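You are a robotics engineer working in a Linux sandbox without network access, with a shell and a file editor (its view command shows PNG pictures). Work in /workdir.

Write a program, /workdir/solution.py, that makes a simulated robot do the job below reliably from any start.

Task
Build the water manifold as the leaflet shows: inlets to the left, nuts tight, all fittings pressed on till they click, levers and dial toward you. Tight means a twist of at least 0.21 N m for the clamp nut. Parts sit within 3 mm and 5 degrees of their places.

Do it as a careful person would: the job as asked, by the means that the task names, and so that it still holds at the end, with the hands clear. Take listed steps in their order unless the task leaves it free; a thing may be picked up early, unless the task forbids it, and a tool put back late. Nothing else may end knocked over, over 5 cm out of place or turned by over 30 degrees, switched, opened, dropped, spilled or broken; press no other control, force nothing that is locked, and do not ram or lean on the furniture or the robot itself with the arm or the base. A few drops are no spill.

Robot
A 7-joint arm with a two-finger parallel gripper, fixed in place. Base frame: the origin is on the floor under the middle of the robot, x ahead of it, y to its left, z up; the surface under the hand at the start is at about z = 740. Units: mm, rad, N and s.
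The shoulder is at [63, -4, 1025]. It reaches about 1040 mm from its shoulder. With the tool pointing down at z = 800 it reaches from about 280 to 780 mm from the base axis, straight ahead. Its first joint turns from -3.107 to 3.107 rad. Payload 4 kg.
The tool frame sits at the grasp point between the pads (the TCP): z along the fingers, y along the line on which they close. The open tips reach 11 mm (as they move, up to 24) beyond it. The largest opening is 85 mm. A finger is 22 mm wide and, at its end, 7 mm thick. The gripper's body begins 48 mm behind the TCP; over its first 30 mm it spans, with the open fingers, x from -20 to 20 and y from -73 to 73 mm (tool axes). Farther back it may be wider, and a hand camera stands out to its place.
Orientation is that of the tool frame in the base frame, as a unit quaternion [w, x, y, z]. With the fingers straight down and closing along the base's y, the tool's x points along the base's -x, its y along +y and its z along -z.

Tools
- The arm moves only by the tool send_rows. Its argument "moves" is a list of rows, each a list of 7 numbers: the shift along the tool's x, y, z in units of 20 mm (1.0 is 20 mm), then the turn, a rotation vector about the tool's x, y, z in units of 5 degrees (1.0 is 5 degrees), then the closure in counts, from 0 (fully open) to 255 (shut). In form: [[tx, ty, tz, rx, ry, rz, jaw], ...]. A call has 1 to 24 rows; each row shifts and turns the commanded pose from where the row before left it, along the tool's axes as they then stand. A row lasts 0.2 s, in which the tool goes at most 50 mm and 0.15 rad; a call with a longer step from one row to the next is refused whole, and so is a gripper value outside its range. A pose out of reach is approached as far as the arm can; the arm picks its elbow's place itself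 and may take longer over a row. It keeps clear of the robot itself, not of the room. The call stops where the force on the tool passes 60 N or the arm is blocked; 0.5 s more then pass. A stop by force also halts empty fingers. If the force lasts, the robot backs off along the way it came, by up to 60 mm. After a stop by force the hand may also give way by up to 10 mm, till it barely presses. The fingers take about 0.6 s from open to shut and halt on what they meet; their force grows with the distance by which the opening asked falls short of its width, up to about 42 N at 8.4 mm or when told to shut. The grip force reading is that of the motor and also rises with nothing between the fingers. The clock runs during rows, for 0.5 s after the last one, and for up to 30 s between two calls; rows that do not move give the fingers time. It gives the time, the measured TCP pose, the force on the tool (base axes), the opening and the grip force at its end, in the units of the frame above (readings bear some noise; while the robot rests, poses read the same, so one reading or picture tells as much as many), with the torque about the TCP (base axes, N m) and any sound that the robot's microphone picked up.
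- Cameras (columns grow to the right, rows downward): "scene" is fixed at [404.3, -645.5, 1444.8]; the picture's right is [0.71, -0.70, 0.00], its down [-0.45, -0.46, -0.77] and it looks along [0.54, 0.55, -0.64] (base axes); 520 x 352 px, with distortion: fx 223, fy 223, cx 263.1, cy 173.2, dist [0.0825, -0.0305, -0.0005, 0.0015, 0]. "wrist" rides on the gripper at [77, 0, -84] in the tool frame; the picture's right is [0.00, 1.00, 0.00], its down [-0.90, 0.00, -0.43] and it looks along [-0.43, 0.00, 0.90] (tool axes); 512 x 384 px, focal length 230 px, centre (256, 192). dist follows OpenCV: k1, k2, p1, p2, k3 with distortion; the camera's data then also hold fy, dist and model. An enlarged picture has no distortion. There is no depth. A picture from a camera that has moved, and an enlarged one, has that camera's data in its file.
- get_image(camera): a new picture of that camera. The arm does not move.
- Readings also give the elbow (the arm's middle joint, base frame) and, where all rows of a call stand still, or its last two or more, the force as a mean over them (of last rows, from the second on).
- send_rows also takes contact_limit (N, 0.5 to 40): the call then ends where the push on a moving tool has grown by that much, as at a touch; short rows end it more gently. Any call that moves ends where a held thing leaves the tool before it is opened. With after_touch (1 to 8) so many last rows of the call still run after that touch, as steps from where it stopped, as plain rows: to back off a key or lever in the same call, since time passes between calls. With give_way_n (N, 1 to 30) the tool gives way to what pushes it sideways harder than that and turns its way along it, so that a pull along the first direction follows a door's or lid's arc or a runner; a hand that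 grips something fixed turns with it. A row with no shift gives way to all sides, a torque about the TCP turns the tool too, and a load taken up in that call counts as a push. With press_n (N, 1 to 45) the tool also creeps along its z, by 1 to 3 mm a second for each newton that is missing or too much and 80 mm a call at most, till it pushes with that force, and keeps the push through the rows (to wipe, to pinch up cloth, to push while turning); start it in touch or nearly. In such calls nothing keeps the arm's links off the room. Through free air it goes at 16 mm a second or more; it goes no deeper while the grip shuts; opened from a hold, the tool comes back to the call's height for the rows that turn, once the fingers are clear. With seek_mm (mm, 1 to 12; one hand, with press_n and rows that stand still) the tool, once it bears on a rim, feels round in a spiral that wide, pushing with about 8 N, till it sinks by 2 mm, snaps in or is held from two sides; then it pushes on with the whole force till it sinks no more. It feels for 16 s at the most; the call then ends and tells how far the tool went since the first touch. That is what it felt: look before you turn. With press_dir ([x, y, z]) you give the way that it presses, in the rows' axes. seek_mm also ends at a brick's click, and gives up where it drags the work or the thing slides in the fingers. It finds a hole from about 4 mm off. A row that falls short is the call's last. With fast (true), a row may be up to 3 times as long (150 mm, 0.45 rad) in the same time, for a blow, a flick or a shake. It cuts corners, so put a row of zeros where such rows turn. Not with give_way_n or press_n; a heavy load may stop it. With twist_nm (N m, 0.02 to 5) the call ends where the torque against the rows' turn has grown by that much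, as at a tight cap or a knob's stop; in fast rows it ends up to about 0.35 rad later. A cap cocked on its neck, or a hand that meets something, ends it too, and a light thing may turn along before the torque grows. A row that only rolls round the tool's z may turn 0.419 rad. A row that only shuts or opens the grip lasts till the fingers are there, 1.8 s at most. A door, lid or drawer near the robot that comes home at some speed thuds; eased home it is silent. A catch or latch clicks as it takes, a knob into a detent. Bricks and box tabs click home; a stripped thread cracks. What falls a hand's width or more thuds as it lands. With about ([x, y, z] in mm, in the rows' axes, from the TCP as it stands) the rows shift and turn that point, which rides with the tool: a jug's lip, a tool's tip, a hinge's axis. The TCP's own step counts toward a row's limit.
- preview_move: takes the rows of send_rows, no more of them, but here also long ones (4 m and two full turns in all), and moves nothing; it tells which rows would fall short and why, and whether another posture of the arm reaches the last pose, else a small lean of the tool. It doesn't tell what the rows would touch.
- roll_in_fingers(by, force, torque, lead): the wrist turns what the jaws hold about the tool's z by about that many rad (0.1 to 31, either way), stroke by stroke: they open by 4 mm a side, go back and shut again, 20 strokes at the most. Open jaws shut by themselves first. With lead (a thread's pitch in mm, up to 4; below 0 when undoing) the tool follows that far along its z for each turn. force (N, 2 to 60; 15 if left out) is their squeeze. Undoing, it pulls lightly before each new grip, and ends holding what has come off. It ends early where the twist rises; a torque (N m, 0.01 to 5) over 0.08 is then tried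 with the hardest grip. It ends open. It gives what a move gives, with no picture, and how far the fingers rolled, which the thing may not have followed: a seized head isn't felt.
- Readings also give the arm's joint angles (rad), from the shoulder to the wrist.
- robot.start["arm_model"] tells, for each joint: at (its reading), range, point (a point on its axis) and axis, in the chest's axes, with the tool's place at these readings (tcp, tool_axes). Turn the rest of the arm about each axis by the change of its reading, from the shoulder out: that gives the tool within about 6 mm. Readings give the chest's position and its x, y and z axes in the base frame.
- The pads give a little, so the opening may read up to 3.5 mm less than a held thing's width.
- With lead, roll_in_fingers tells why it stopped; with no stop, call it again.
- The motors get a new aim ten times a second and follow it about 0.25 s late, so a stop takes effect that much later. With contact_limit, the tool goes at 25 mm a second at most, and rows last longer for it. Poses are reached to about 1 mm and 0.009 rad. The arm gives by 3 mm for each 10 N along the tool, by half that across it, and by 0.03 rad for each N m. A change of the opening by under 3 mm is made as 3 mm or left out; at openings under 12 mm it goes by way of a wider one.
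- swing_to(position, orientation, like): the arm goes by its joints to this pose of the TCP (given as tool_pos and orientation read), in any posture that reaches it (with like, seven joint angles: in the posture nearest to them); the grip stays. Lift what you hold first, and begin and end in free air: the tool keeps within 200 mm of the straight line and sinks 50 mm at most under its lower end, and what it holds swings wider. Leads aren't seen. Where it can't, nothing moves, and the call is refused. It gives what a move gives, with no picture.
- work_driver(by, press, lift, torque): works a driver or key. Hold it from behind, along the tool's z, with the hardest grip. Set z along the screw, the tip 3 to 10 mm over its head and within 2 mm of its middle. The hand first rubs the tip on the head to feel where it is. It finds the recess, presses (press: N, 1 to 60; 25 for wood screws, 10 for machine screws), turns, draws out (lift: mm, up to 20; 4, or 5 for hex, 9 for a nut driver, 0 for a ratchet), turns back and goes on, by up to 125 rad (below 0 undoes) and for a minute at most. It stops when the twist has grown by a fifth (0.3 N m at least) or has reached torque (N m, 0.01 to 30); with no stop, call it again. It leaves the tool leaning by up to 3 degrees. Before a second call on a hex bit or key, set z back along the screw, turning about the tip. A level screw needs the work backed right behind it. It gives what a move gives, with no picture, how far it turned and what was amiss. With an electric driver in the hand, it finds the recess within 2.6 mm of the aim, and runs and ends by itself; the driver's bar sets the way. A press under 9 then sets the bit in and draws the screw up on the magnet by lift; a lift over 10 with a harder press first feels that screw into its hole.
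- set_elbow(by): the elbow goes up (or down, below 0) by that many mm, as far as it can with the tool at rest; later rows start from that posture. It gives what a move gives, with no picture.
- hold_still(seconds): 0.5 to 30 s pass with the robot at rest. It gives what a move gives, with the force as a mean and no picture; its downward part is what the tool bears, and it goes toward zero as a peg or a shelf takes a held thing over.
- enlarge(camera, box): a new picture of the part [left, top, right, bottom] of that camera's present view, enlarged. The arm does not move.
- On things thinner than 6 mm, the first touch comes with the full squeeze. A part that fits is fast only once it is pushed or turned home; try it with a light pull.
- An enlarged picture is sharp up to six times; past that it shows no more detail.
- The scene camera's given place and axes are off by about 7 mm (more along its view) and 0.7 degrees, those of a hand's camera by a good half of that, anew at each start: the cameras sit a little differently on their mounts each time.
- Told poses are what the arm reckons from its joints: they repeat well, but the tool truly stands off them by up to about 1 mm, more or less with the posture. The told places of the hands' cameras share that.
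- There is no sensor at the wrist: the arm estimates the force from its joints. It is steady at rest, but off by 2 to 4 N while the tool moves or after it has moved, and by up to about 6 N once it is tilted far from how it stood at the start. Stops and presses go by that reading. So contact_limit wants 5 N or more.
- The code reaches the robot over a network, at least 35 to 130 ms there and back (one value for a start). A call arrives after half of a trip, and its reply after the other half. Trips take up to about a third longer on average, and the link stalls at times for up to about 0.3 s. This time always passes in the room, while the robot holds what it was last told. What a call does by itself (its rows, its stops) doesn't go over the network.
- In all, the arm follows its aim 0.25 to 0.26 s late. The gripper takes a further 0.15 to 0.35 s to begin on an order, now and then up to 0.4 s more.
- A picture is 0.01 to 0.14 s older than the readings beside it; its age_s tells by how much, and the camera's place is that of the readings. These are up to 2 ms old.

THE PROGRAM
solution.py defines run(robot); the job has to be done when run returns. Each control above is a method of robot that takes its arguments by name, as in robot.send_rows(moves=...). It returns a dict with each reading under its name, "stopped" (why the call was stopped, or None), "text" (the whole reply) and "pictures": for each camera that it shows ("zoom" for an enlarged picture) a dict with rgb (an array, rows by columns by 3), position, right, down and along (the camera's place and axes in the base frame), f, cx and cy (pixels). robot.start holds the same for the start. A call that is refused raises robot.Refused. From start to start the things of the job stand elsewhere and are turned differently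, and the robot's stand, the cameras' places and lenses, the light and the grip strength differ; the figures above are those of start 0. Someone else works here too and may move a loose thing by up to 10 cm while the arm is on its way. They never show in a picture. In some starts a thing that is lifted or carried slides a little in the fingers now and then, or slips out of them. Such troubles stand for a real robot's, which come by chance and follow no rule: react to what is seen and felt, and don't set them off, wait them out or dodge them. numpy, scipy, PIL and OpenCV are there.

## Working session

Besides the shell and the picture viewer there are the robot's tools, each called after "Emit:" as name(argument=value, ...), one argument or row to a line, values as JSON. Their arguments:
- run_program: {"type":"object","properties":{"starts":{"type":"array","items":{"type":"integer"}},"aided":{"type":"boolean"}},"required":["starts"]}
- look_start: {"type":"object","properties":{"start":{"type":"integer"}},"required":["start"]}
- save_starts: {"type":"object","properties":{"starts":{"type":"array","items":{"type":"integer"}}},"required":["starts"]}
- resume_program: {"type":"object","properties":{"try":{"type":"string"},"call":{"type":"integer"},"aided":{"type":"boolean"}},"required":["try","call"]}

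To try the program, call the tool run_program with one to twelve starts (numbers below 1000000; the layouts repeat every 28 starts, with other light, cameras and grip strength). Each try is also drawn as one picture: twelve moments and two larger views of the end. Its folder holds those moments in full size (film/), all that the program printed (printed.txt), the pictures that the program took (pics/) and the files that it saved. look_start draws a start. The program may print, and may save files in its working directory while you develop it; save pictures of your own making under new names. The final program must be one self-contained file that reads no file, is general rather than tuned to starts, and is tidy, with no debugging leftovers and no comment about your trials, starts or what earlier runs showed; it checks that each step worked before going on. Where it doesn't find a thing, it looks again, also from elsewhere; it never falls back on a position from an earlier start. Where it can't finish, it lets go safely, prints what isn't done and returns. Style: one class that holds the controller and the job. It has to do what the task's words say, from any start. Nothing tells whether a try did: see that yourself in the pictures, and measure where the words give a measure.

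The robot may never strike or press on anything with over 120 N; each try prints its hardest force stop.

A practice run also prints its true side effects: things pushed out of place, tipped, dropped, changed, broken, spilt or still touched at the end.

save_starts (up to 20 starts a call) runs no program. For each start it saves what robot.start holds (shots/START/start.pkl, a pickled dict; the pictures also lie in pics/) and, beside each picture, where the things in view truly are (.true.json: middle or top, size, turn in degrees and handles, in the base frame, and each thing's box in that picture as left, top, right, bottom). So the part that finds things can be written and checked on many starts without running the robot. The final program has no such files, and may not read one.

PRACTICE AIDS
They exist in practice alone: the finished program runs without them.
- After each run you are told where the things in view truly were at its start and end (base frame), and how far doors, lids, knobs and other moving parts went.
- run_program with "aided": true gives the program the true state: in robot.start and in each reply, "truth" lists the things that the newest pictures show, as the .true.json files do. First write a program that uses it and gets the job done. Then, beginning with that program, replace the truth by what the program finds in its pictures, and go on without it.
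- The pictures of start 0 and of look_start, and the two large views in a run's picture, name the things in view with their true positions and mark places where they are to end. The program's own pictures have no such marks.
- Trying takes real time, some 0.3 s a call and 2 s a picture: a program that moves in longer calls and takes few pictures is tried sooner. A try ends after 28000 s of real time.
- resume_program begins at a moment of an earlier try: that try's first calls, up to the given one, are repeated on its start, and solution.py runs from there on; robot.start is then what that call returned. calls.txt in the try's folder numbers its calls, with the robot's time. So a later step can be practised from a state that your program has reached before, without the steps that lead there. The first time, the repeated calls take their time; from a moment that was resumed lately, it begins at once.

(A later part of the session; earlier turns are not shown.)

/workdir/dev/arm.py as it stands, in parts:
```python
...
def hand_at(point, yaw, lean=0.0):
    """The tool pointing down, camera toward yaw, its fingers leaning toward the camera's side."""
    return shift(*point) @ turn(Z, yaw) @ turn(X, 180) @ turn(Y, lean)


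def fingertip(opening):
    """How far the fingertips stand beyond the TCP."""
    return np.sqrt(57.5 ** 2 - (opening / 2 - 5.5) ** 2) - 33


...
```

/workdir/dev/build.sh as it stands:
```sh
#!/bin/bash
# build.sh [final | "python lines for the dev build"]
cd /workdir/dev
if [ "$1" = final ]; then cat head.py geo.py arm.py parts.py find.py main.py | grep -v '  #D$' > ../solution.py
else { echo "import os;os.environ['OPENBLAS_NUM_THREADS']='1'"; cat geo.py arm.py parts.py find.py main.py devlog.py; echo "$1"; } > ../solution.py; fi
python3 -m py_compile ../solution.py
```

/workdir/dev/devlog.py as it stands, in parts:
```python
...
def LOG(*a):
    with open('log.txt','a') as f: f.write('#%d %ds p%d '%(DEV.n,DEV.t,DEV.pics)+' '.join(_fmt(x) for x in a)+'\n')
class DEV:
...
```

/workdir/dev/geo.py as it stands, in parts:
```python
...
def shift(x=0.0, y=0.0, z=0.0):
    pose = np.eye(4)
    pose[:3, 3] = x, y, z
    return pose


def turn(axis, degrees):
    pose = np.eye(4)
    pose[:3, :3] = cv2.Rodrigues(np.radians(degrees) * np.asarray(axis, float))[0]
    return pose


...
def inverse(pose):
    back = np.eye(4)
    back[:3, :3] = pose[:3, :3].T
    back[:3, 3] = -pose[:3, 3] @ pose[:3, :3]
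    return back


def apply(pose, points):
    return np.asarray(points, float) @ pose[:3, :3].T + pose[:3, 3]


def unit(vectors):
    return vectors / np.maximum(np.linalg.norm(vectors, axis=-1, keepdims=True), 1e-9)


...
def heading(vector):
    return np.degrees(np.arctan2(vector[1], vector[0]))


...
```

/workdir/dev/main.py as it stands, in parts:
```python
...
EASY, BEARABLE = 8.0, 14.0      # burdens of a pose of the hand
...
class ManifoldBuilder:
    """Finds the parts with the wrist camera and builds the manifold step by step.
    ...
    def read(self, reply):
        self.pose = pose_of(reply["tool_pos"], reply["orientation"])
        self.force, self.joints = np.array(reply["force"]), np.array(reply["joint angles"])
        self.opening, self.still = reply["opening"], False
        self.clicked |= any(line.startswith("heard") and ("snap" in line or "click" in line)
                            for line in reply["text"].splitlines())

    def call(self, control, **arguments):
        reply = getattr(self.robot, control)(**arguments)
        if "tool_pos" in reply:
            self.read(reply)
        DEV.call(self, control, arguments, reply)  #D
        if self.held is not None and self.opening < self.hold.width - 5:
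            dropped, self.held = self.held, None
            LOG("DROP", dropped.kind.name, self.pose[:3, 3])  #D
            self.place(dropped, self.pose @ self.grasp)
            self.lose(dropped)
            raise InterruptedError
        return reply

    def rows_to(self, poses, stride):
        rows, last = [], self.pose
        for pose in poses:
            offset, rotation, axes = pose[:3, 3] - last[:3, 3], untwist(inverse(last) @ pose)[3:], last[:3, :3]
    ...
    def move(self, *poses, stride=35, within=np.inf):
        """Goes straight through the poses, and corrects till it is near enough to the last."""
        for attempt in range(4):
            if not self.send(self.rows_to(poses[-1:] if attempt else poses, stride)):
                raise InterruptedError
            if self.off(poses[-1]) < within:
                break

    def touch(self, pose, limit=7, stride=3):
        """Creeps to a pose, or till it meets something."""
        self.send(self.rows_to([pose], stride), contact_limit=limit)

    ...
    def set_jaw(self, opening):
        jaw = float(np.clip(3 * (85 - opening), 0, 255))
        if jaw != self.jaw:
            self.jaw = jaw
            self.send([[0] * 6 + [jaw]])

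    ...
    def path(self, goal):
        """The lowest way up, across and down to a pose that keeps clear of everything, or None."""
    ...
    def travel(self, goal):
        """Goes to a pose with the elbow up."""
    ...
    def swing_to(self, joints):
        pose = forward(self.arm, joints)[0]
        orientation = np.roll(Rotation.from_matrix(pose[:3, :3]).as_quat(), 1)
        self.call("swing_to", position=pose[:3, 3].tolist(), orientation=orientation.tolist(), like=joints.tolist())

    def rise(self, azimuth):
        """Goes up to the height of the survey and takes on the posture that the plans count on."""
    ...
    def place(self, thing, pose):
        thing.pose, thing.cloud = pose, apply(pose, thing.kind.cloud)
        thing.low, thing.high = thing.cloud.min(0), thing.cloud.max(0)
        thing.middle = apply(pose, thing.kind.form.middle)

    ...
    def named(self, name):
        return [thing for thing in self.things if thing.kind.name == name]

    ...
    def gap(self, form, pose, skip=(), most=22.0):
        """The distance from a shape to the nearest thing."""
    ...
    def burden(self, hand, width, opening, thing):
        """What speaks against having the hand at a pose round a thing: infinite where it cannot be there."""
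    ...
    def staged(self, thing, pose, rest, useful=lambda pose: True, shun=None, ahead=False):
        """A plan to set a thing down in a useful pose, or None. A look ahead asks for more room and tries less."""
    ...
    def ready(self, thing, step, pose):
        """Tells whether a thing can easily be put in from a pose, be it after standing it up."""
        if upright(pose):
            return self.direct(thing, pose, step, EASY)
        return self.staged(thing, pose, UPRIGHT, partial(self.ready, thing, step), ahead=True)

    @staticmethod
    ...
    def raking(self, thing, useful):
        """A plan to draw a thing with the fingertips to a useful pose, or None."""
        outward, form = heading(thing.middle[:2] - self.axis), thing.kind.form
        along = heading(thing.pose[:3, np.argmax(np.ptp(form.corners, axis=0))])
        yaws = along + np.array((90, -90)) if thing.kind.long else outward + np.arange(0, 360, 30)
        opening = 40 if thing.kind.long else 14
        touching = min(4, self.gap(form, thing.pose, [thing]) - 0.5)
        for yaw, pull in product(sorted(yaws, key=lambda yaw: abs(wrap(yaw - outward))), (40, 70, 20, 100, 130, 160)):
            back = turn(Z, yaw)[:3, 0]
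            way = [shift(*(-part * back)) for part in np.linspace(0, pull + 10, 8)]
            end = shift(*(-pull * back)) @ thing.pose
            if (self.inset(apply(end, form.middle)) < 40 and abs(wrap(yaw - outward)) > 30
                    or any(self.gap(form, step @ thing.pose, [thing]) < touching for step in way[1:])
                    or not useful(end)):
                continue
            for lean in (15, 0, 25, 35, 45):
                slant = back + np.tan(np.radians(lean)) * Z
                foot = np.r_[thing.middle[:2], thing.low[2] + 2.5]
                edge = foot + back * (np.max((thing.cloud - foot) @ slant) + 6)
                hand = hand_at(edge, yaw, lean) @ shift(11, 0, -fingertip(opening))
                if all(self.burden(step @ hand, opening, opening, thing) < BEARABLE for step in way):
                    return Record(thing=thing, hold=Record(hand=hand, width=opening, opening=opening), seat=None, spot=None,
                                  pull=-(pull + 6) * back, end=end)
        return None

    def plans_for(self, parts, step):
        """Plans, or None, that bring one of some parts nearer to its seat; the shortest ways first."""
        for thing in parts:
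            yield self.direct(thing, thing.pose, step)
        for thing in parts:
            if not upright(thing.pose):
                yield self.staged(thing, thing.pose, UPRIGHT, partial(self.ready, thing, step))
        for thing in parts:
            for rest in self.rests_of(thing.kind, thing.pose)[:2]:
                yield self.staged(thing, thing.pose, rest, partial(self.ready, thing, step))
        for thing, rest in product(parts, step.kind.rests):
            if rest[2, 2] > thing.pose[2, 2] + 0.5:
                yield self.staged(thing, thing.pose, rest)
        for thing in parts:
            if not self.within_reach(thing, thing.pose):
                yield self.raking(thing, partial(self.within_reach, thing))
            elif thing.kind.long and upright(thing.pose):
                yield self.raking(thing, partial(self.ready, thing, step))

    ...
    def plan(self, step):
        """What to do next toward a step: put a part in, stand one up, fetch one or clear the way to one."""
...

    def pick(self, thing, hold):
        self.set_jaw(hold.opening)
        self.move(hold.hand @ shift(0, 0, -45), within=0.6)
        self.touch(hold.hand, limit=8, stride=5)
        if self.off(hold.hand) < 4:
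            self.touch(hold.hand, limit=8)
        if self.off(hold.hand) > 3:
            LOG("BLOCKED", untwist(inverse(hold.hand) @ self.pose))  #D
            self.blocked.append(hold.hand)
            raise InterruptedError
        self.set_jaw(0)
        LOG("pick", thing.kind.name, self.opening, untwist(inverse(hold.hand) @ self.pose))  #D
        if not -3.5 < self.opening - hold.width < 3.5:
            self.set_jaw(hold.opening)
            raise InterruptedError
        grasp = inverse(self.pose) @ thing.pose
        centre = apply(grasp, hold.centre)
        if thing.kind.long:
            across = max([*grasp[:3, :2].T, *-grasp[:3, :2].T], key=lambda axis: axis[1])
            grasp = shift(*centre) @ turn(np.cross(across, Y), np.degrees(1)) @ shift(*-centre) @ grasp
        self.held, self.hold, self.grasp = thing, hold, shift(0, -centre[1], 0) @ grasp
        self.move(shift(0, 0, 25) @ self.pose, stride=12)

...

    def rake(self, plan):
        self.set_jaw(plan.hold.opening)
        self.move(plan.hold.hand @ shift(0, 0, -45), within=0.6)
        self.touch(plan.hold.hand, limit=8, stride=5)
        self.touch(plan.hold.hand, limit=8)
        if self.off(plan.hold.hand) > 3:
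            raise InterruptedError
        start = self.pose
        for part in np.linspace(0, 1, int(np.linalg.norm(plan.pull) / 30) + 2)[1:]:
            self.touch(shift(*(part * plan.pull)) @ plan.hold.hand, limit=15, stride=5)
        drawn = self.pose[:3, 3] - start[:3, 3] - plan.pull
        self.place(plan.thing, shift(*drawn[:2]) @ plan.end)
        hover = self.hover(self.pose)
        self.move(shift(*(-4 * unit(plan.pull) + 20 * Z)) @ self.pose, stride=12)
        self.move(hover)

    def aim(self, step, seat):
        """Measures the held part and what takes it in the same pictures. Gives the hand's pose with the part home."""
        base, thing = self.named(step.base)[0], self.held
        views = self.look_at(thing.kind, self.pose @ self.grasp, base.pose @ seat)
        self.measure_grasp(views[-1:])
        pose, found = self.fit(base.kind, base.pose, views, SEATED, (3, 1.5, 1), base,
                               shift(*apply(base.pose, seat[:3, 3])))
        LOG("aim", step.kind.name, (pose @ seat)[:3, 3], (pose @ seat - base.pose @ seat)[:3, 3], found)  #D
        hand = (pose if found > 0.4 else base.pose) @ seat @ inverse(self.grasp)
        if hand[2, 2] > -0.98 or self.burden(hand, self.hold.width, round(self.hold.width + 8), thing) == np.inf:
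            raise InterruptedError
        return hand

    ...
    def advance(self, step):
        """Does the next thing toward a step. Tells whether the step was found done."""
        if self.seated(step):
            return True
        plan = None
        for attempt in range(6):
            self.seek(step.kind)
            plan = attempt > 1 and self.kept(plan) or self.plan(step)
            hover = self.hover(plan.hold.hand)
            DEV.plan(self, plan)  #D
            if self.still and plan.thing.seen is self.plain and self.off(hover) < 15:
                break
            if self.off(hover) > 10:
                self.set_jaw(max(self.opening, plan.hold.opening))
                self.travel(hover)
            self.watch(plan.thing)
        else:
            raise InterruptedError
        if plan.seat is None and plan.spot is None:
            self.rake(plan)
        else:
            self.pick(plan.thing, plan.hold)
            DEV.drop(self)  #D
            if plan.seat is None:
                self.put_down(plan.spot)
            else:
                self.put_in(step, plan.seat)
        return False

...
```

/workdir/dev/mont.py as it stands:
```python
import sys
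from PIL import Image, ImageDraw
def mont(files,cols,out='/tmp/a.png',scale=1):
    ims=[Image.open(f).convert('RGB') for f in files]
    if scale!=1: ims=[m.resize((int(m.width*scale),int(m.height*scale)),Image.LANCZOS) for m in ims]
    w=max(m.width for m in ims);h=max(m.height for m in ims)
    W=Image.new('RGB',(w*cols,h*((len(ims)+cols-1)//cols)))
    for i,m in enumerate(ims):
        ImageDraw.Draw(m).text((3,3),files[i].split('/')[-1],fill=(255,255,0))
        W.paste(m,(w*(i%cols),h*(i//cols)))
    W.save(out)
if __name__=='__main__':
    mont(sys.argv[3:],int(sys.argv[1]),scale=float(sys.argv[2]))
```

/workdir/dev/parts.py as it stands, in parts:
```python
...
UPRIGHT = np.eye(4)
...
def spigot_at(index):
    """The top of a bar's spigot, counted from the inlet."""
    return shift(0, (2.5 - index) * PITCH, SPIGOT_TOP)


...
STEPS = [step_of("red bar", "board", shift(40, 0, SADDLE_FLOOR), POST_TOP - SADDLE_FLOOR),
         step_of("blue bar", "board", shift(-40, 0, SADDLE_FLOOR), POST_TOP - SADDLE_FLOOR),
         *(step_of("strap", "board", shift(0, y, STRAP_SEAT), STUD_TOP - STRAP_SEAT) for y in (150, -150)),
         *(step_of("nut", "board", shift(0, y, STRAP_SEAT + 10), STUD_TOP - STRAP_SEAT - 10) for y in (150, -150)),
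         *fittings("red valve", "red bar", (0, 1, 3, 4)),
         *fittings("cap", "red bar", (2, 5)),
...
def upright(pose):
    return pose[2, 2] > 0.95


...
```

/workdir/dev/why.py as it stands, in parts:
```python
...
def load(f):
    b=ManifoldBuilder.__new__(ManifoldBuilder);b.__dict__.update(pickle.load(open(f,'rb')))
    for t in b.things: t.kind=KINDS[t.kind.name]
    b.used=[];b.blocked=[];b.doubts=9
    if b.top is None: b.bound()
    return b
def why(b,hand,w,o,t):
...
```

View /tmp/a.png

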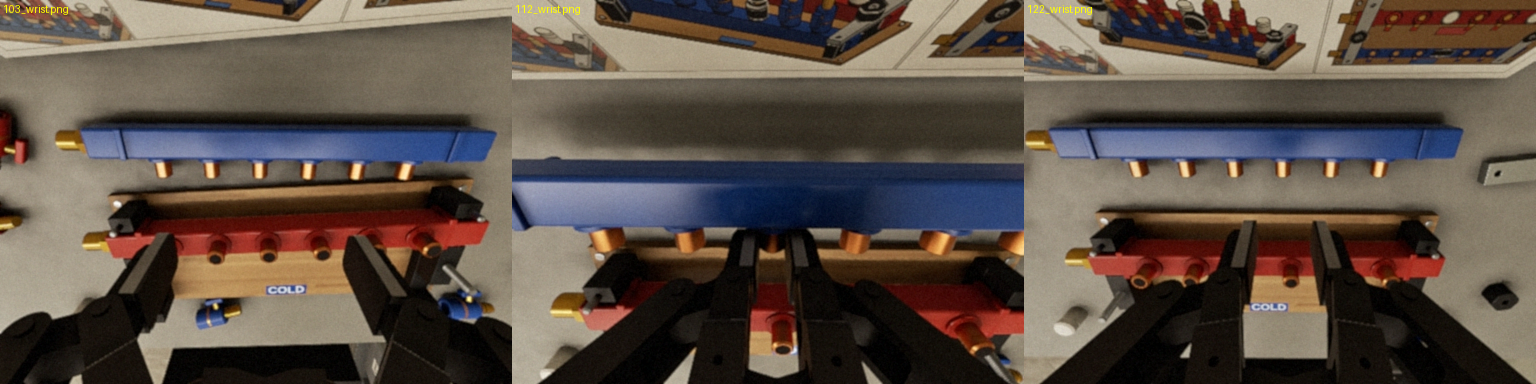

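```bash
cd /workdir; cat > solution.py <<'E'
import numpy as np
def run(robot):
    J=213
    def go(rows,**k):
        r=robot.send_rows(moves=rows,**k);print(r['tool_pos'],r['opening'],r['finger_force'],r['force'],r['stopped']);return r
    go([[-10/20,0,0,0,0,0,165],[0,0,0,0,0,0,165]])
    go([[0,0,0,0,0,0,J]])
    a=np.radians(np.linspace(0,75,16));P=np.c_[-41.5*np.cos(a)+16*np.sin(a),41.5*np.sin(a)+16*np.cos(a)]
    P[1:,1]+=1
    D=np.diff(P,axis=0)/20
    for part in (D[:5],D[5:10],D[10:]):
        go([[d[0],0,-d[1],0,0,0,J] for d in part]);robot.get_image(camera='wrist')
    go([[0,0,0,0,0,0,165]])
    go([[0,0,-1,0,0,0,165]]*4);robot.get_image(camera='wrist')
E
```

```text
(no output)
```

Emit:
resume_program(
  try="029_start55",
  call=89,
)

```text
start 55: the program ran to its end; ended at 150 s after 11 calls; force stops 0; side effects: none; picture: runs/030_start55/film.png
truly, at the start (base frame, mm): red manifold bar middle [619.0, 22.0, 762.0], turned -89.0 degrees; blue manifold bar middle [568.0, 3.0, 762.0], turned -90.0 degrees; clamp strap middle [667.0, 316.0, 745.0], turned -88.0 degrees; clamp strap middle [590.0, -282.0, 745.0], turned 97.0 degrees; red push-fit valve middle [400.0, 523.0, 751.0], turned 105.0 degrees; red push-fit valve middle [515.0, 312.0, 751.0], turned 4.0 degrees; white stop cap middle [709.0, 408.0, 753.0], turned 1.0 degrees; red push-fit valve middle [591.0, 259.0, 751.0], turned -119.0 degrees; red push-fit valve middle [506.0, 401.0, 751.0], turned -47.0 degrees; white stop cap middle [370.0, 262.0, 753.0], turned -80.0 degrees; blue push-fit valve middle [363.0, 89.0, 751.0], turned 16.0 degrees; blue push-fit valve middle [384.0, -417.0, 751.0], turned 135.0 degrees; blue push-fit valve middle [608.0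, -446.0, 751.0], turned -66.0 degrees; pressure gauge middle [576.0, -537.0, 751.0], turned -15.0 degrees; blue push-fit valve middle [361.0, -232.0, 751.0], turned -1.0 degrees; blue push-fit valve middle [484.0, -498.0, 751.0], turned 34.0 degrees
truly, at the end (base frame, mm): red manifold bar middle [501.0, 12.0, 786.0], turned -90.0 degrees; blue manifold bar middle [603.0, 14.0, 762.0], turned -92.0 degrees; clamp strap middle [667.0, 316.0, 745.0], turned -88.0 degrees; clamp strap middle [590.0, -282.0, 745.0], turned 97.0 degrees; red push-fit valve middle [400.0, 523.0, 751.0], turned 105.0 degrees; red push-fit valve middle [515.0, 312.0, 751.0], turned 4.0 degrees; white stop cap middle [709.0, 408.0, 753.0], turned 1.0 degrees; red push-fit valve middle [591.0, 259.0, 751.0], turned -119.0 degrees; red push-fit valve middle [506.0, 401.0, 751.0], turned -47.0 degrees; white stop cap middle [370.0, 262.0, 753.0], turned -80.0 degrees; blue push-fit valve middle [363.0, 89.0, 751.0], turned 16.0 degrees; blue push-fit valve middle [384.0, -417.0, 751.0], turned 135.0 degrees; blue push-fit valve middle [608.0, -446.0, 751.0], turned -66.0 degrees; pressure gauge middle [576.0, -537.0, 751.0], turned -15.0 degrees; blue push-fit valve middle [361.0, -232.0, 751.0], turned -1.0 degrees; blue push-fit valve middle [484.0, -498.0, 751.0], turned 34.0 degrees
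[545.2, 26.5, 774.5] 29.7 0.1 [0.5, 1.2, 0.0] None
[545.2, 26.4, 774.2] 14.7 4.1 [0.0, 0.9, -0.7] None
[556.2, 25.2, 791.2] 14.7 4.1 [-0.4, 1.6, -1.1] None
[572.4, 23.9, 801.1] 14.7 4.1 [1.2, 0.9, -1.0] None
[591.5, 22.9, 802.4] 14.7 3.8 [-0.6, 0.4, -1.0] None
[591.4, 22.9, 803.5] 30.4 0.2 [0.4, 1.1, 0.1] None
[591.6, 22.8, 884.0] 30.4 0.0 [-0.1, 1.2, -0.3] None
```

```bash
cd /workdir; ls runs/030_start55/pics | tail; timeout 60 python3 dev/mont.py 2 1 $(ls runs/030_start55/pics/*wrist.png | tail -4)
```

```text
113_wrist.json
113_wrist.png
115_wrist.json
115_wrist.png
118_wrist.json
118_wrist.png
121_wrist.json
121_wrist.png
```

View /tmp/a.png

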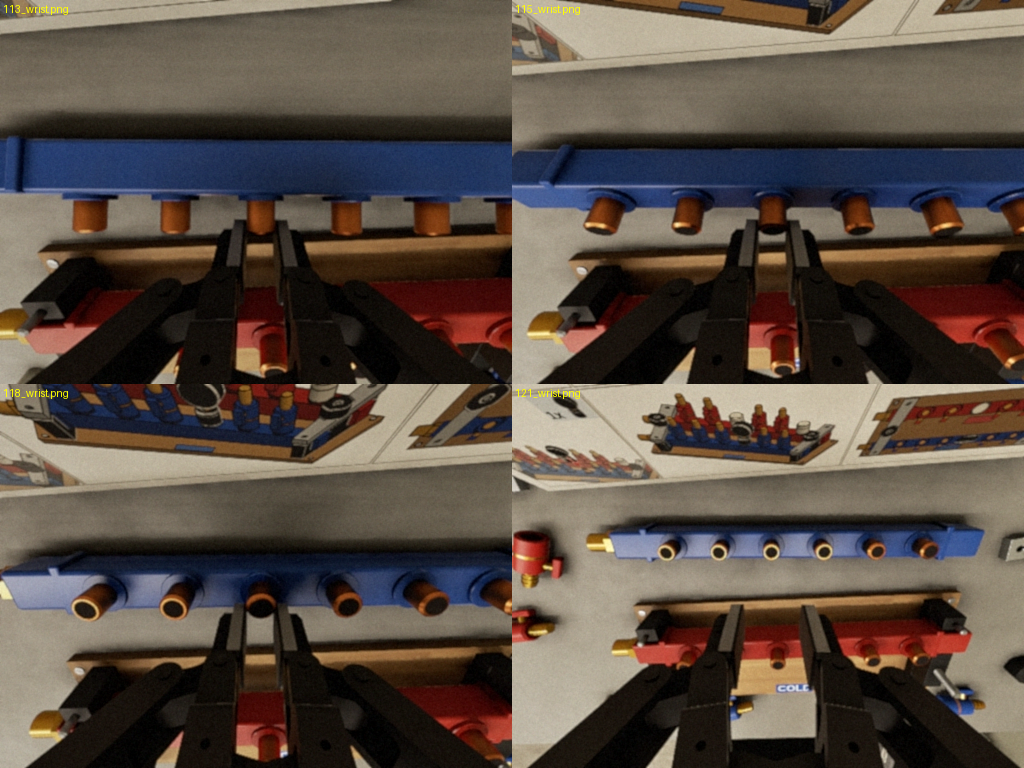

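```bash
cd /workdir; cat > /tmp/p2.py <<'E'
import sys;sys.path.insert(0,'dev');from ed import *
sub('main.py',[
('''                    return Record(thing=thing, hold=Record(hand=hand, width=opening, opening=opening), seat=None, spot=None,
                                  pull=-(pull + 6) * back, end=end)
        return None
''','''                    return Record(thing=thing, hold=Record(hand=hand, width=opening, opening=opening), seat=None,
                                  spot=None, end=end, way=np.outer(np.linspace(0, pull + 6, pull // 30 + 2)[1:], -back))
        return None

    def righting(self, thing, pose):
        """A plan to roll a bar up from its side, by the tip of a spigot that turns in a light pinch, or None."""
        if "bar" not in thing.kind.name or abs(pose[2, 0]) < 0.95:
            return None
        edge, axis = apply(pose, (-16 * np.sign(pose[2, 0]), 0, 0)), unit(np.cross(pose[:3, 2], Z))
        rolled = [shift(*edge) @ turn(axis, angle) @ shift(*-edge) @ pose for angle in range(15, 91, 15)]
        touching = min(3, self.gap(thing.kind.form, pose, [thing]) - 0.5)
        if any(self.gap(thing.kind.form, turned, [thing]) < touching for turned in rolled):
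            return None
        for lean, index, yaw in product((0, 15, -15), (2, 3, 1, 4), heading(pose[:3, 2]) + np.array((180, 0))):
            tip = spigot_at(index)[:3, 3]
            hand = hand_at(apply(pose, tip + 4.5 * Z), yaw, lean) @ shift(0, 0, 6 - fingertip(14))
            way = np.array([apply(turned, tip - 3 * Z) - apply(pose, tip - 3 * Z) + Z for turned in rolled[:-1]])
            if all(self.burden(shift(*offset) @ hand, 14, 28, thing) < BEARABLE for offset in (0 * Z, *way)):
                return Record(thing=thing, hold=Record(hand=hand, width=14, opening=28), seat=None, spot=None,
                              end=rolled[-1], way=way)
        return None
'''),
('''        return self.staged(thing, pose, UPRIGHT, partial(self.ready, thing, step), ahead=True)
''','''        return (self.righting(thing, pose)
                or self.staged(thing, pose, UPRIGHT, partial(self.ready, thing, step), ahead=True))
'''),
('''            if not upright(thing.pose):
                yield self.staged(thing, thing.pose, UPRIGHT, partial''','''            if not upright(thing.pose):
                yield self.righting(thing, thing.pose)
                yield self.staged(thing, thing.pose, UPRIGHT, partial'''),
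('self.rake(plan)','self.shove(plan)'),
])
cut('main.py','    def rake(self, plan):','    def aim(','''    def shove(self, plan):
        """Moves a thing on the table with the fingertips, without lifting it."""
        hand = plan.hold.hand
        self.reach_in(plan.hold)
        self.set_jaw(plan.hold.width)
        for offset in plan.way:
            self.touch(shift(*offset) @ hand, limit=15, stride=5)
        self.set_jaw(plan.hold.opening)
        self.place(plan.thing, shift(*(self.pose[:3, 3] - hand[:3, 3] - plan.way[-1])[:2]) @ plan.end)
        hover = self.hover(self.pose)
        self.move(shift(*(-4 * unit(plan.way[-1] * (1, 1, 0)) + 20 * Z)) @ self.pose, stride=12)
        self.move(hover)

''')
sub('main.py',[('''    def pick(self, thing, hold):
        self.set_jaw(hold.opening)
''','''    def reach_in(self, hold):
        """Brings the open fingers down to a hold."""
        self.set_jaw(hold.opening)
'''),('''            raise InterruptedError
        self.set_jaw(0)
        LOG("pick"''','''            raise InterruptedError

    def pick(self, thing, hold):
        self.reach_in(hold)
        self.set_jaw(0)
        LOG("pick"''')])
E
python3 /tmp/p2.py; dev/build.sh
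cat > /tmp/b4.py <<'E'
exec(open('/workdir/dev/why.py').read())
np.set_printoptions(precision=1,suppress=True,linewidth=200)
for src,name,k in (('/tmp/plans/55_83.pkl','blue bar',1),('/workdir/runs/029_start52/state1.pkl','blue bar',1),('/workdir/runs/029_start53/state0.pkl','red bar',0),('/workdir/runs/029_start56/state1.pkl','blue bar',1)):
  for r in (1,2):
    for dx in (-12,0,20):
        b=load(src);t=b.named(name)[0];t0=time.time();o=''
        yaw=heading(t.pose[:3,1])-90;out=unit(t.middle*(1,1,0))
        b.place(t,shift(*(t.middle+dx*out)[:2],b.table)@turn(Z,yaw)@t.kind.rests[r]);g=b.gap(t.kind.form,t.pose,[t])
        try:
            for i in range(5):
                p=b.plan(STEPS[k])
                if p.seat is not None: o+='m';break
                o+=('U' if len(p.way)==5 and p.hold.width==14 else 'R') if p.spot is None else 'x' if p.thing is not t else 'u' if upright(p.spot) else 'l';b.place(p.thing,p.spot if p.spot is not None else p.end)
        except RuntimeError: o+='!'
        print(src[-22:],r,dx,'gap %.0f'%g,o,'%.0f'%(time.time()-t0))
E
timeout 580 python3 /tmp/b4.py
```

```text
/tmp/plans/55_83.pkl 1 -12 gap 0 xxxxx 30
/tmp/plans/55_83.pkl 1 0 gap 12 xxxxx 35
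/tmp/plans/55_83.pkl 1 20 gap 14 ! 2
/tmp/plans/55_83.pkl 2 -12 gap 0 xxxxx 29
/tmp/plans/55_83.pkl 2 0 gap 12 xxxxx 32
/tmp/plans/55_83.pkl 2 20 gap 14 ! 2
029_start52/state1.pkl 1 -12 gap 6 lUm 1
029_start52/state1.pkl 1 0 gap 18 lUm 1
029_start52/state1.pkl 1 20 gap 22 Um 0
029_start52/state1.pkl 2 -12 gap 6 lUm 1
029_start52/state1.pkl 2 0 gap 18 lUm 1
029_start52/state1.pkl 2 20 gap 22 Um 0
029_start53/state0.pkl 1 -12 gap 13 xxxxx 34
029_start53/state0.pkl 1 0 gap 22 xxxxx 35
029_start53/state0.pkl 1 20 gap 22 Um 0
029_start53/state0.pkl 2 -12 gap 13 xxxxx 38
029_start53/state0.pkl 2 0 gap 22 xxxxl 32
029_start53/state0.pkl 2 20 gap 22 Um 0
029_start56/state1.pkl 1 -12 gap 8 lUm 2
029_start56/state1.pkl 1 0 gap 20 lUm 1
029_start56/state1.pkl 1 20 gap 22 Um 0
029_start56/state1.pkl 2 -12 gap 8 lUm 2
029_start56/state1.pkl 2 0 gap 20 lUm 1
029_start56/state1.pkl 2 20 gap 22 Um 0
```

```bash
cd /workdir; cat > /tmp/p3.py <<'E'
import sys;sys.path.insert(0,'dev');from ed import *
cut('main.py','        edge, axis = apply(pose, (-16','    def plans_for(','''        form, top = thing.kind.form, pose[:3, 2]
        edge, axis = apply(pose, (-16 * np.sign(pose[2, 0]), 0, 0)), unit(np.cross(top, Z))
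        touching = min(3, self.gap(form, pose, [thing]) - 0.5)
        for pull in (0, 12, -12, 24, -24, 36, 48):
            poses = [shift(*(edge + pull * top)) @ turn(axis, angle) @ shift(*-edge) @ pose for angle in range(0, 91, 15)]
            if any(self.gap(form, rolled, [thing]) < touching for rolled in poses):
                continue
            for lean, index, yaw in product((0, 15, -15), (2, 3), heading(top) + np.array((180, 0))):
                pivot = spigot_at(index)[:3, 3] - 3 * Z
                hand = hand_at(apply(pose, pivot + 7.5 * Z), yaw, lean) @ shift(0, 0, 6 - fingertip(14))
                way = np.array([apply(rolled, pivot) - apply(pose, pivot) + Z for rolled in poses[:-1]])
                if all(self.burden(shift(*offset) @ hand, 14, 28, thing) < BEARABLE for offset in (0 * Z, *way)):
                    return Record(thing=thing, hold=Record(hand=hand, width=14, opening=28), seat=None, spot=None,
                                  end=poses[-1], way=way)
        return None

''')
sub('main.py',[('unit(plan.way[-1] * (1, 1, 0))','unit((plan.way[-1] - plan.way[0]) * (1, 1, 0))'),
('way=np.outer(np.linspace(0, pull + 6, pull // 30 + 2)[1:], -back))','way=np.outer(np.linspace(0, pull + 6, pull // 30 + 2), -back))')])
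E
python3 /tmp/p3.py; dev/build.sh; sed -i 's/len(p.way)==5 and p.hold.width==14/p.hold.width!=p.hold.opening/' /tmp/b4.py; timeout 580 python3 /tmp/b4.py
```

```text
/tmp/plans/55_83.pkl 1 -12 gap 0 Um 0
/tmp/plans/55_83.pkl 1 0 gap 12 Um 0
/tmp/plans/55_83.pkl 1 20 gap 14 Um 0
/tmp/plans/55_83.pkl 2 -12 gap 0 Um 0
/tmp/plans/55_83.pkl 2 0 gap 12 Um 0
/tmp/plans/55_83.pkl 2 20 gap 14 Um 0
029_start52/state1.pkl 1 -12 gap 6 Um 0
029_start52/state1.pkl 1 0 gap 18 Um 0
029_start52/state1.pkl 1 20 gap 22 Um 0
029_start52/state1.pkl 2 -12 gap 6 Um 0
029_start52/state1.pkl 2 0 gap 18 Um 0
029_start52/state1.pkl 2 20 gap 22 Um 0
029_start53/state0.pkl 1 -12 gap 13 Um 0
029_start53/state0.pkl 1 0 gap 22 Um 0
029_start53/state0.pkl 1 20 gap 22 Um 0
029_start53/state0.pkl 2 -12 gap 13 Um 0
029_start53/state0.pkl 2 0 gap 22 Um 0
029_start53/state0.pkl 2 20 gap 22 Um 0
029_start56/state1.pkl 1 -12 gap 8 Um 0
029_start56/state1.pkl 1 0 gap 20 Um 0
029_start56/state1.pkl 1 20 gap 22 Um 0
029_start56/state1.pkl 2 -12 gap 8 Um 0
029_start56/state1.pkl 2 0 gap 20 Um 0
029_start56/state1.pkl 2 20 gap 22 Um 0
```

```bash
cd /workdir; cat dev/sum.sh; for d in runs/028_*; do echo "== $d"; grep -n "FORCED\|RuntimeError\|DROP" $d/log.txt | cut -c1-130 | sed 's/ p[0-9]* / /' ; done | head -90
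```

```text
#!/bin/bash
# sum.sh RUNNO : troubles of each start in short
for d in /workdir/runs/$1_start*; do echo "== ${d##*_} $(grep -c ' pick ' $d/log.txt) picks, $(grep -c wiggle $d/log.txt) wiggles, $(grep -c ' enter ' $d/log.txt) enters, last $(grep '== step' $d/log.txt | tail -1 | cut -d' ' -f6-8)"
grep 'TROUB\|DROP\|LOST\|NOPATH' $d/log.txt | grep -v 'TROUB.*(call ' | sed -E 's/ [0-9]+s p[0-9]+//; s/TROUBLE InterruptedError\(\) .*\((\w+ [0-9]+)\)\)/T \1/; s/\.[0-9]([] ])/\1/g' | cut -c1-90 | head -${2:-10} | tr '\n' ';'; echo; done
== runs/028_start20
16:#51 88s FORCED red bar table [418.3 535.2 819.4]
30:#92 148s FORCED blue bar table [408.6 533.9 789.8]
44:#132 210s FORCED strap table [599.7 386.9 820.6]
58:#179 271s FORCED strap board [375.5 384.1 849.7]
62:#210 305s TROUBLE RuntimeError('no strap can be taken from where it lies') ((tolerant 1724) (do_step 1636) (advance 1602) (
68:#225 331s FORCED nut board [334.9 380.1 852.7]
84:#311 613s TROUBLE RuntimeError('no nut is to be found') ((tolerant 1724) (do_step 1636) (advance 1601) (seek 1135))
89:#327 642s FORCED red valve table [66.7 766.1 817.1]
176:#656 1094s FORCED cap board [193.3 450.9 850.7]
190:#724 1175s TROUBLE RuntimeError('no cap can be taken from where it lies') ((tolerant 1724) (do_step 1636) (advance 1602) 
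211:#811 1296s FORCED blue valve table [632.0 113.2 799.8]
233:#896 1417s FORCED blue valve table [659.8 178.1 795.7]
261:#1001 1560s FORCED blue valve table [576.2 207.3 847.6]
309:#1187 1811s FORCED gauge board [261.9 371.3 907.0]
314:#1248 1876s TROUBLE RuntimeError('no gauge is to be found') ((tolerant 1724) (do_step 1636) (advance 1601) (seek 1135))
== runs/028_start21
16:#53 88s FORCED red bar table [505.0 457.1 790.1]
50:#138 252s FORCED blue bar table [518.2 427.9 820.2]
130:#370 773s FORCED nut table [759.9 251.6 791.1]
209:#424 1023s TROUBLE RuntimeError('the nut would not go in') ((tolerant 1724) (do_step 1641))
271:#429 1077s TROUBLE RuntimeError('the red valve would not go in') ((tolerant 1724) (do_step 1641))
333:#435 1112s TROUBLE RuntimeError('the red valve would not go in') ((tolerant 1724) (do_step 1641))
395:#441 1145s TROUBLE RuntimeError('the red valve would not go in') ((tolerant 1724) (do_step 1641))
457:#447 1177s TROUBLE RuntimeError('the red valve would not go in') ((tolerant 1724) (do_step 1641))
519:#448 1178s TROUBLE RuntimeError('the cap would not go in') ((tolerant 1724) (do_step 1641))
581:#448 1178s TROUBLE RuntimeError('the cap would not go in') ((tolerant 1724) (do_step 1641))
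643:#448 1178s TROUBLE RuntimeError('the blue valve would not go in') ((tolerant 1724) (do_step 1641))
705:#448 1178s TROUBLE RuntimeError('the blue valve would not go in') ((tolerant 1724) (do_step 1641))
767:#448 1178s TROUBLE RuntimeError('the blue valve would not go in') ((tolerant 1724) (do_step 1641))
829:#448 1178s TROUBLE RuntimeError('the blue valve would not go in') ((tolerant 1724) (do_step 1641))
891:#448 1178s TROUBLE RuntimeError('the blue valve would not go in') ((tolerant 1724) (do_step 1641))
953:#448 1178s TROUBLE RuntimeError('the gauge would not go in') ((tolerant 1724) (do_step 1641))
== runs/028_start22
13:#43 68s TROUBLE RuntimeError('no red bar can be taken from where it lies') ((tolerant 1724) (do_step 1636) (advance 1602) (
14:#43 68s TROUBLE RuntimeError('no red bar can be taken from where it lies') ((tolerant 1724) (do_step 1636) (advance 1602) (
== runs/028_start23
== runs/028_start24
== runs/028_start25
16:#53 86s FORCED red bar table [495.1 443.6 850.8]
30:#96 148s FORCED blue bar table [437.4 389.5 850.9]
44:#138 212s FORCED strap table [169.0 597.7 789.7]
57:#220 308s TROUBLE RuntimeError('no strap is to be found') ((tolerant 1724) (do_step 1636) (advance 1601) (seek 1135))
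62:#234 337s FORCED nut table [653.9 213.2 792.3]
92:#321 628s FORCED nut board [255.7 399.7 850.5]
98:#354 663s TROUBLE RuntimeError('no nut can be taken from where it lies') ((tolerant 1724) (do_step 1636) (advance 1602) (p
124:#444 790s DROP red valve [623.9 114.6 830.4]
137:#477 841s FORCED red valve board [528.3 305.8 883.7]
259:#889 1432s FORCED cap board [332.3 359.8 851.3]
268:#913 1466s TROUBLE RuntimeError('no cap can be taken from where it lies') ((tolerant 1724) (do_step 1636) (advance 1602) 
288:#993 1584s FORCED blue valve board [294.1 460.5 880.7]
805:#1919 2714s TROUBLE RuntimeError('the blue valve would not go in') ((tolerant 1724) (do_step 1641))
1307:#2783 3772s TROUBLE RuntimeError('the blue valve would not go in') ((tolerant 1724) (do_step 1641))
1809:#3647 4831s TROUBLE RuntimeError('the blue valve would not go in') ((tolerant 1724) (do_step 1641))
1815:#3663 4856s FORCED gauge table [692.3 163.8 787.0]
```

```bash
cd /workdir; cat > /tmp/s2.py <<'E'
import glob,re,pickle,numpy as np
exec(open('/workdir/dev/why.py').read())
n=0;picks=0
for d in sorted(glob.glob('/workdir/runs/02[4-9]_start*')):
    try: L=open(d+'/log.txt').read().splitlines();st=pickle.load(open(d+'/state0.pkl','rb'))
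    except Exception as e: continue
    B=[t for t in st['things'] if t.kind.name=='board'][0].pose;n+=1;tp=0;plan='';o=[]
    for i,l in enumerate(L):
        w=l.split()
        if ' pick ' in l: tp=int(w[1][:-1]);picks+=1
        if ' plan ' in l: plan='mount' if 'mount' in l else 'stage'
        if ' DROP ' in l:
            p=np.array(l[l.index('[')+1:l.index(']')].split(),float);q=apply(inverse(B),p)
            o.append('%s/%s %ds h%d %s'%(l.split('DROP ')[1].split(' [')[0].split()[-1],plan,int(w[1][:-1])-tp,q[2],'BOARD%s'%q[:2].round() if np.all(np.abs(q[:2])<(85,190)) else ''))
    if o: print(d[-11:],'; '.join(o))
print(n,picks)
E
timeout 300 python3 /tmp/s2.py
```

```text
024_start19 bar/mount 3s h127 ; valve/stage 3s h123 ; valve/stage 3s h127 ; valve/stage 27s h181 ; valve/stage 3s h126 ; valve/stage 1s h56 
/025_start5 valve/stage 3s h124 ; valve/stage 2s h127 
/026_start2 valve/stage 6s h116 ; valve/stage 5s h163 ; valve/stage 6s h128 
/026_start7 valve/stage 1s h56 ; valve/stage 3s h127 ; valve/stage 3s h127 ; valve/stage 6s h182 
/026_start8 valve/stage 10s h145 ; valve/stage 3s h126 
027_start10 valve/stage 2s h125 ; valve/stage 10s h58 ; valve/stage 3s h123 ; valve/stage 4s h226 
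027_start12 bar/mount 2s h58 ; valve/stage 1s h52 ; valve/stage 3s h122 
027_start13 valve/stage 10s h142 ; cap/mount 5s h190 ; valve/stage 3s h123 ; valve/stage 15s h89 
027_start14 valve/stage 3s h123 
027_start15 valve/stage 1s h52 ; valve/stage 6s h58 
027_start16 valve/stage 10s h58 
/027_start7 valve/stage 2s h123 ; valve/stage 2s h53 ; gauge/stage 1s h51 
028_start25 valve/stage 3s h90 
029_start50 valve/stage 1s h53 
029_start52 strap/stage 3s h91 
029_start54 valve/stage 5s h93 
029_start55 bar/mount 4s h136 BOARD[-21.  -1.]
029_start58 valve/stage 9s h106 
44 1180
```

```bash
cd /workdir; dev/build.sh "$(cat <<'E'
def run(robot):
    b=ManifoldBuilder(robot);b.rise(15);np.set_printoptions(precision=2,suppress=True)
    for qs in ([[0.05,0.77,-0.83,1.6,-0.53,0.15,0.96],[-0.2,1.37,-1.66,1.67,-1.08,-0.72,1.97],[-0.45,1.9,-2.49,1.74,-1.63,-1.58,2.97]],[[.2,.38,-.47,1.96,-.62,.35,-.48],[.1,.55,-.95,2.35,-1.25,-.3,-.92]]):
        try:
            for q in qs: b.swing_to(np.array(q))
            print('at',b.joints,b.pose[:3,3]);t=DEV.t
            b.travel(hand_at((500,100,900),0));print('to',b.joints,b.pose[:3,3],DEV.t-t)
            b.rise(15)
        except (robot.Refused,InterruptedError) as e: print(repr(e),b.joints)
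E
)"
```

```text
(no output)
```

Emit:
run_program(
  starts=[50],
)

```text
start 50: the program ran to its end; ended at 59 s after 22 calls; force stops 0; side effects: none; picture: runs/031_start50/film.png
truly, at the start (base frame, mm): red manifold bar middle [492.0, 577.0, 762.0], turned -36.0 degrees; blue manifold bar middle [491.0, 463.0, 762.0], turned -43.0 degrees; clamp strap middle [284.0, 749.0, 745.0], turned -28.0 degrees; clamp strap middle [743.0, 431.0, 745.0], turned 52.0 degrees; red push-fit valve middle [213.0, 694.0, 751.0], turned 162.0 degrees; red push-fit valve middle [53.0, 634.0, 751.0], turned 44.0 degrees; white stop cap middle [153.0, 462.0, 753.0], turned -30.0 degrees; red push-fit valve middle [234.0, 359.0, 751.0], turned 10.0 degrees; red push-fit valve middle [96.0, 711.0, 751.0], turned 79.0 degrees; white stop cap middle [146.0, 590.0, 753.0], turned -4.0 degrees; blue push-fit valve middle [449.0, 216.0, 753.0], turned -128.0 degrees; blue push-fit valve middle [712.0, 108.0, 751.0], turned -139.0 degrees; blue push-fit valve middle [817.0, 181.0, 751.0], turned 130.0 degrees; pressure gauge middle [631.0, 31.0, 751.0], turned -18.0 degrees; blue push-fit valve middle [730.0, 203.0, 751.0], turned -115.0 degrees; blue push-fit valve middle [533.0, 129.0, 751.0], turned -102.0 degrees
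truly, at the end (base frame, mm): red manifold bar middle [492.0, 577.0, 762.0], turned -36.0 degrees; blue manifold bar middle [491.0, 463.0, 762.0], turned -43.0 degrees; clamp strap middle [284.0, 749.0, 745.0], turned -28.0 degrees; clamp strap middle [743.0, 431.0, 745.0], turned 52.0 degrees; red push-fit valve middle [213.0, 694.0, 751.0], turned 162.0 degrees; red push-fit valve middle [53.0, 634.0, 751.0], turned 44.0 degrees; white stop cap middle [153.0, 462.0, 753.0], turned -30.0 degrees; red push-fit valve middle [234.0, 359.0, 751.0], turned 10.0 degrees; red push-fit valve middle [96.0, 711.0, 751.0], turned 79.0 degrees; white stop cap middle [146.0, 590.0, 753.0], turned -4.0 degrees; blue push-fit valve middle [449.0, 216.0, 753.0], turned -128.0 degrees; blue push-fit valve middle [712.0, 108.0, 751.0], turned -139.0 degrees; blue push-fit valve middle [817.0, 181.0, 751.0], turned 130.0 degrees; pressure gauge middle [631.0, 31.0, 751.0], turned -18.0 degrees; blue push-fit valve middle [730.0, 203.0, 751.0], turned -115.0 degrees; blue push-fit valve middle [533.0, 129.0, 751.0], turned -102.0 degrees
at [-0.66  1.69 -2.09  1.74 -1.88 -1.19  3.06] [554.3 214.4 970.3]
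to [ 0.28  0.49  0.08  1.72 -0.05  0.93 -0.18] [499.6 100.9 899. ] 15.2
at [ 0.09  0.56 -0.97  2.35 -1.26 -0.31 -0.92] [309.4 341.2 866.3]
to [ 0.39  0.49  0.24  1.72 -0.13  0.94 -0.09] [499.7 100.2 899.8] 16.099999999999994
```

```bash
cd /workdir; dev/build.sh; for f in 48 50 53; do timeout 250 python3 dev/t3.py /workdir/runs/029_start$f/state0.pkl & done; wait
```

```text
029_start50 m m fm xRfm m m sm sm sm sm m m sm sm sm sm Fsm sm cpu 13 worst 0.7 rows 1575 [ 69.  98. 169. 184.]
029_start48 m m m fm m m sm Fsm Fsm Fsm m m sm sm sm sm sm sm cpu 14 worst 1.2 rows 1535 [ 71.  81. 183. 188.]
029_start53 m m m m m fm sm fsm Fsm Fsm m fm sm sm sm Fsm Fsm fsm cpu 17 worst 1.5 rows 1563 [ 53.  76. 119. 183.]
```

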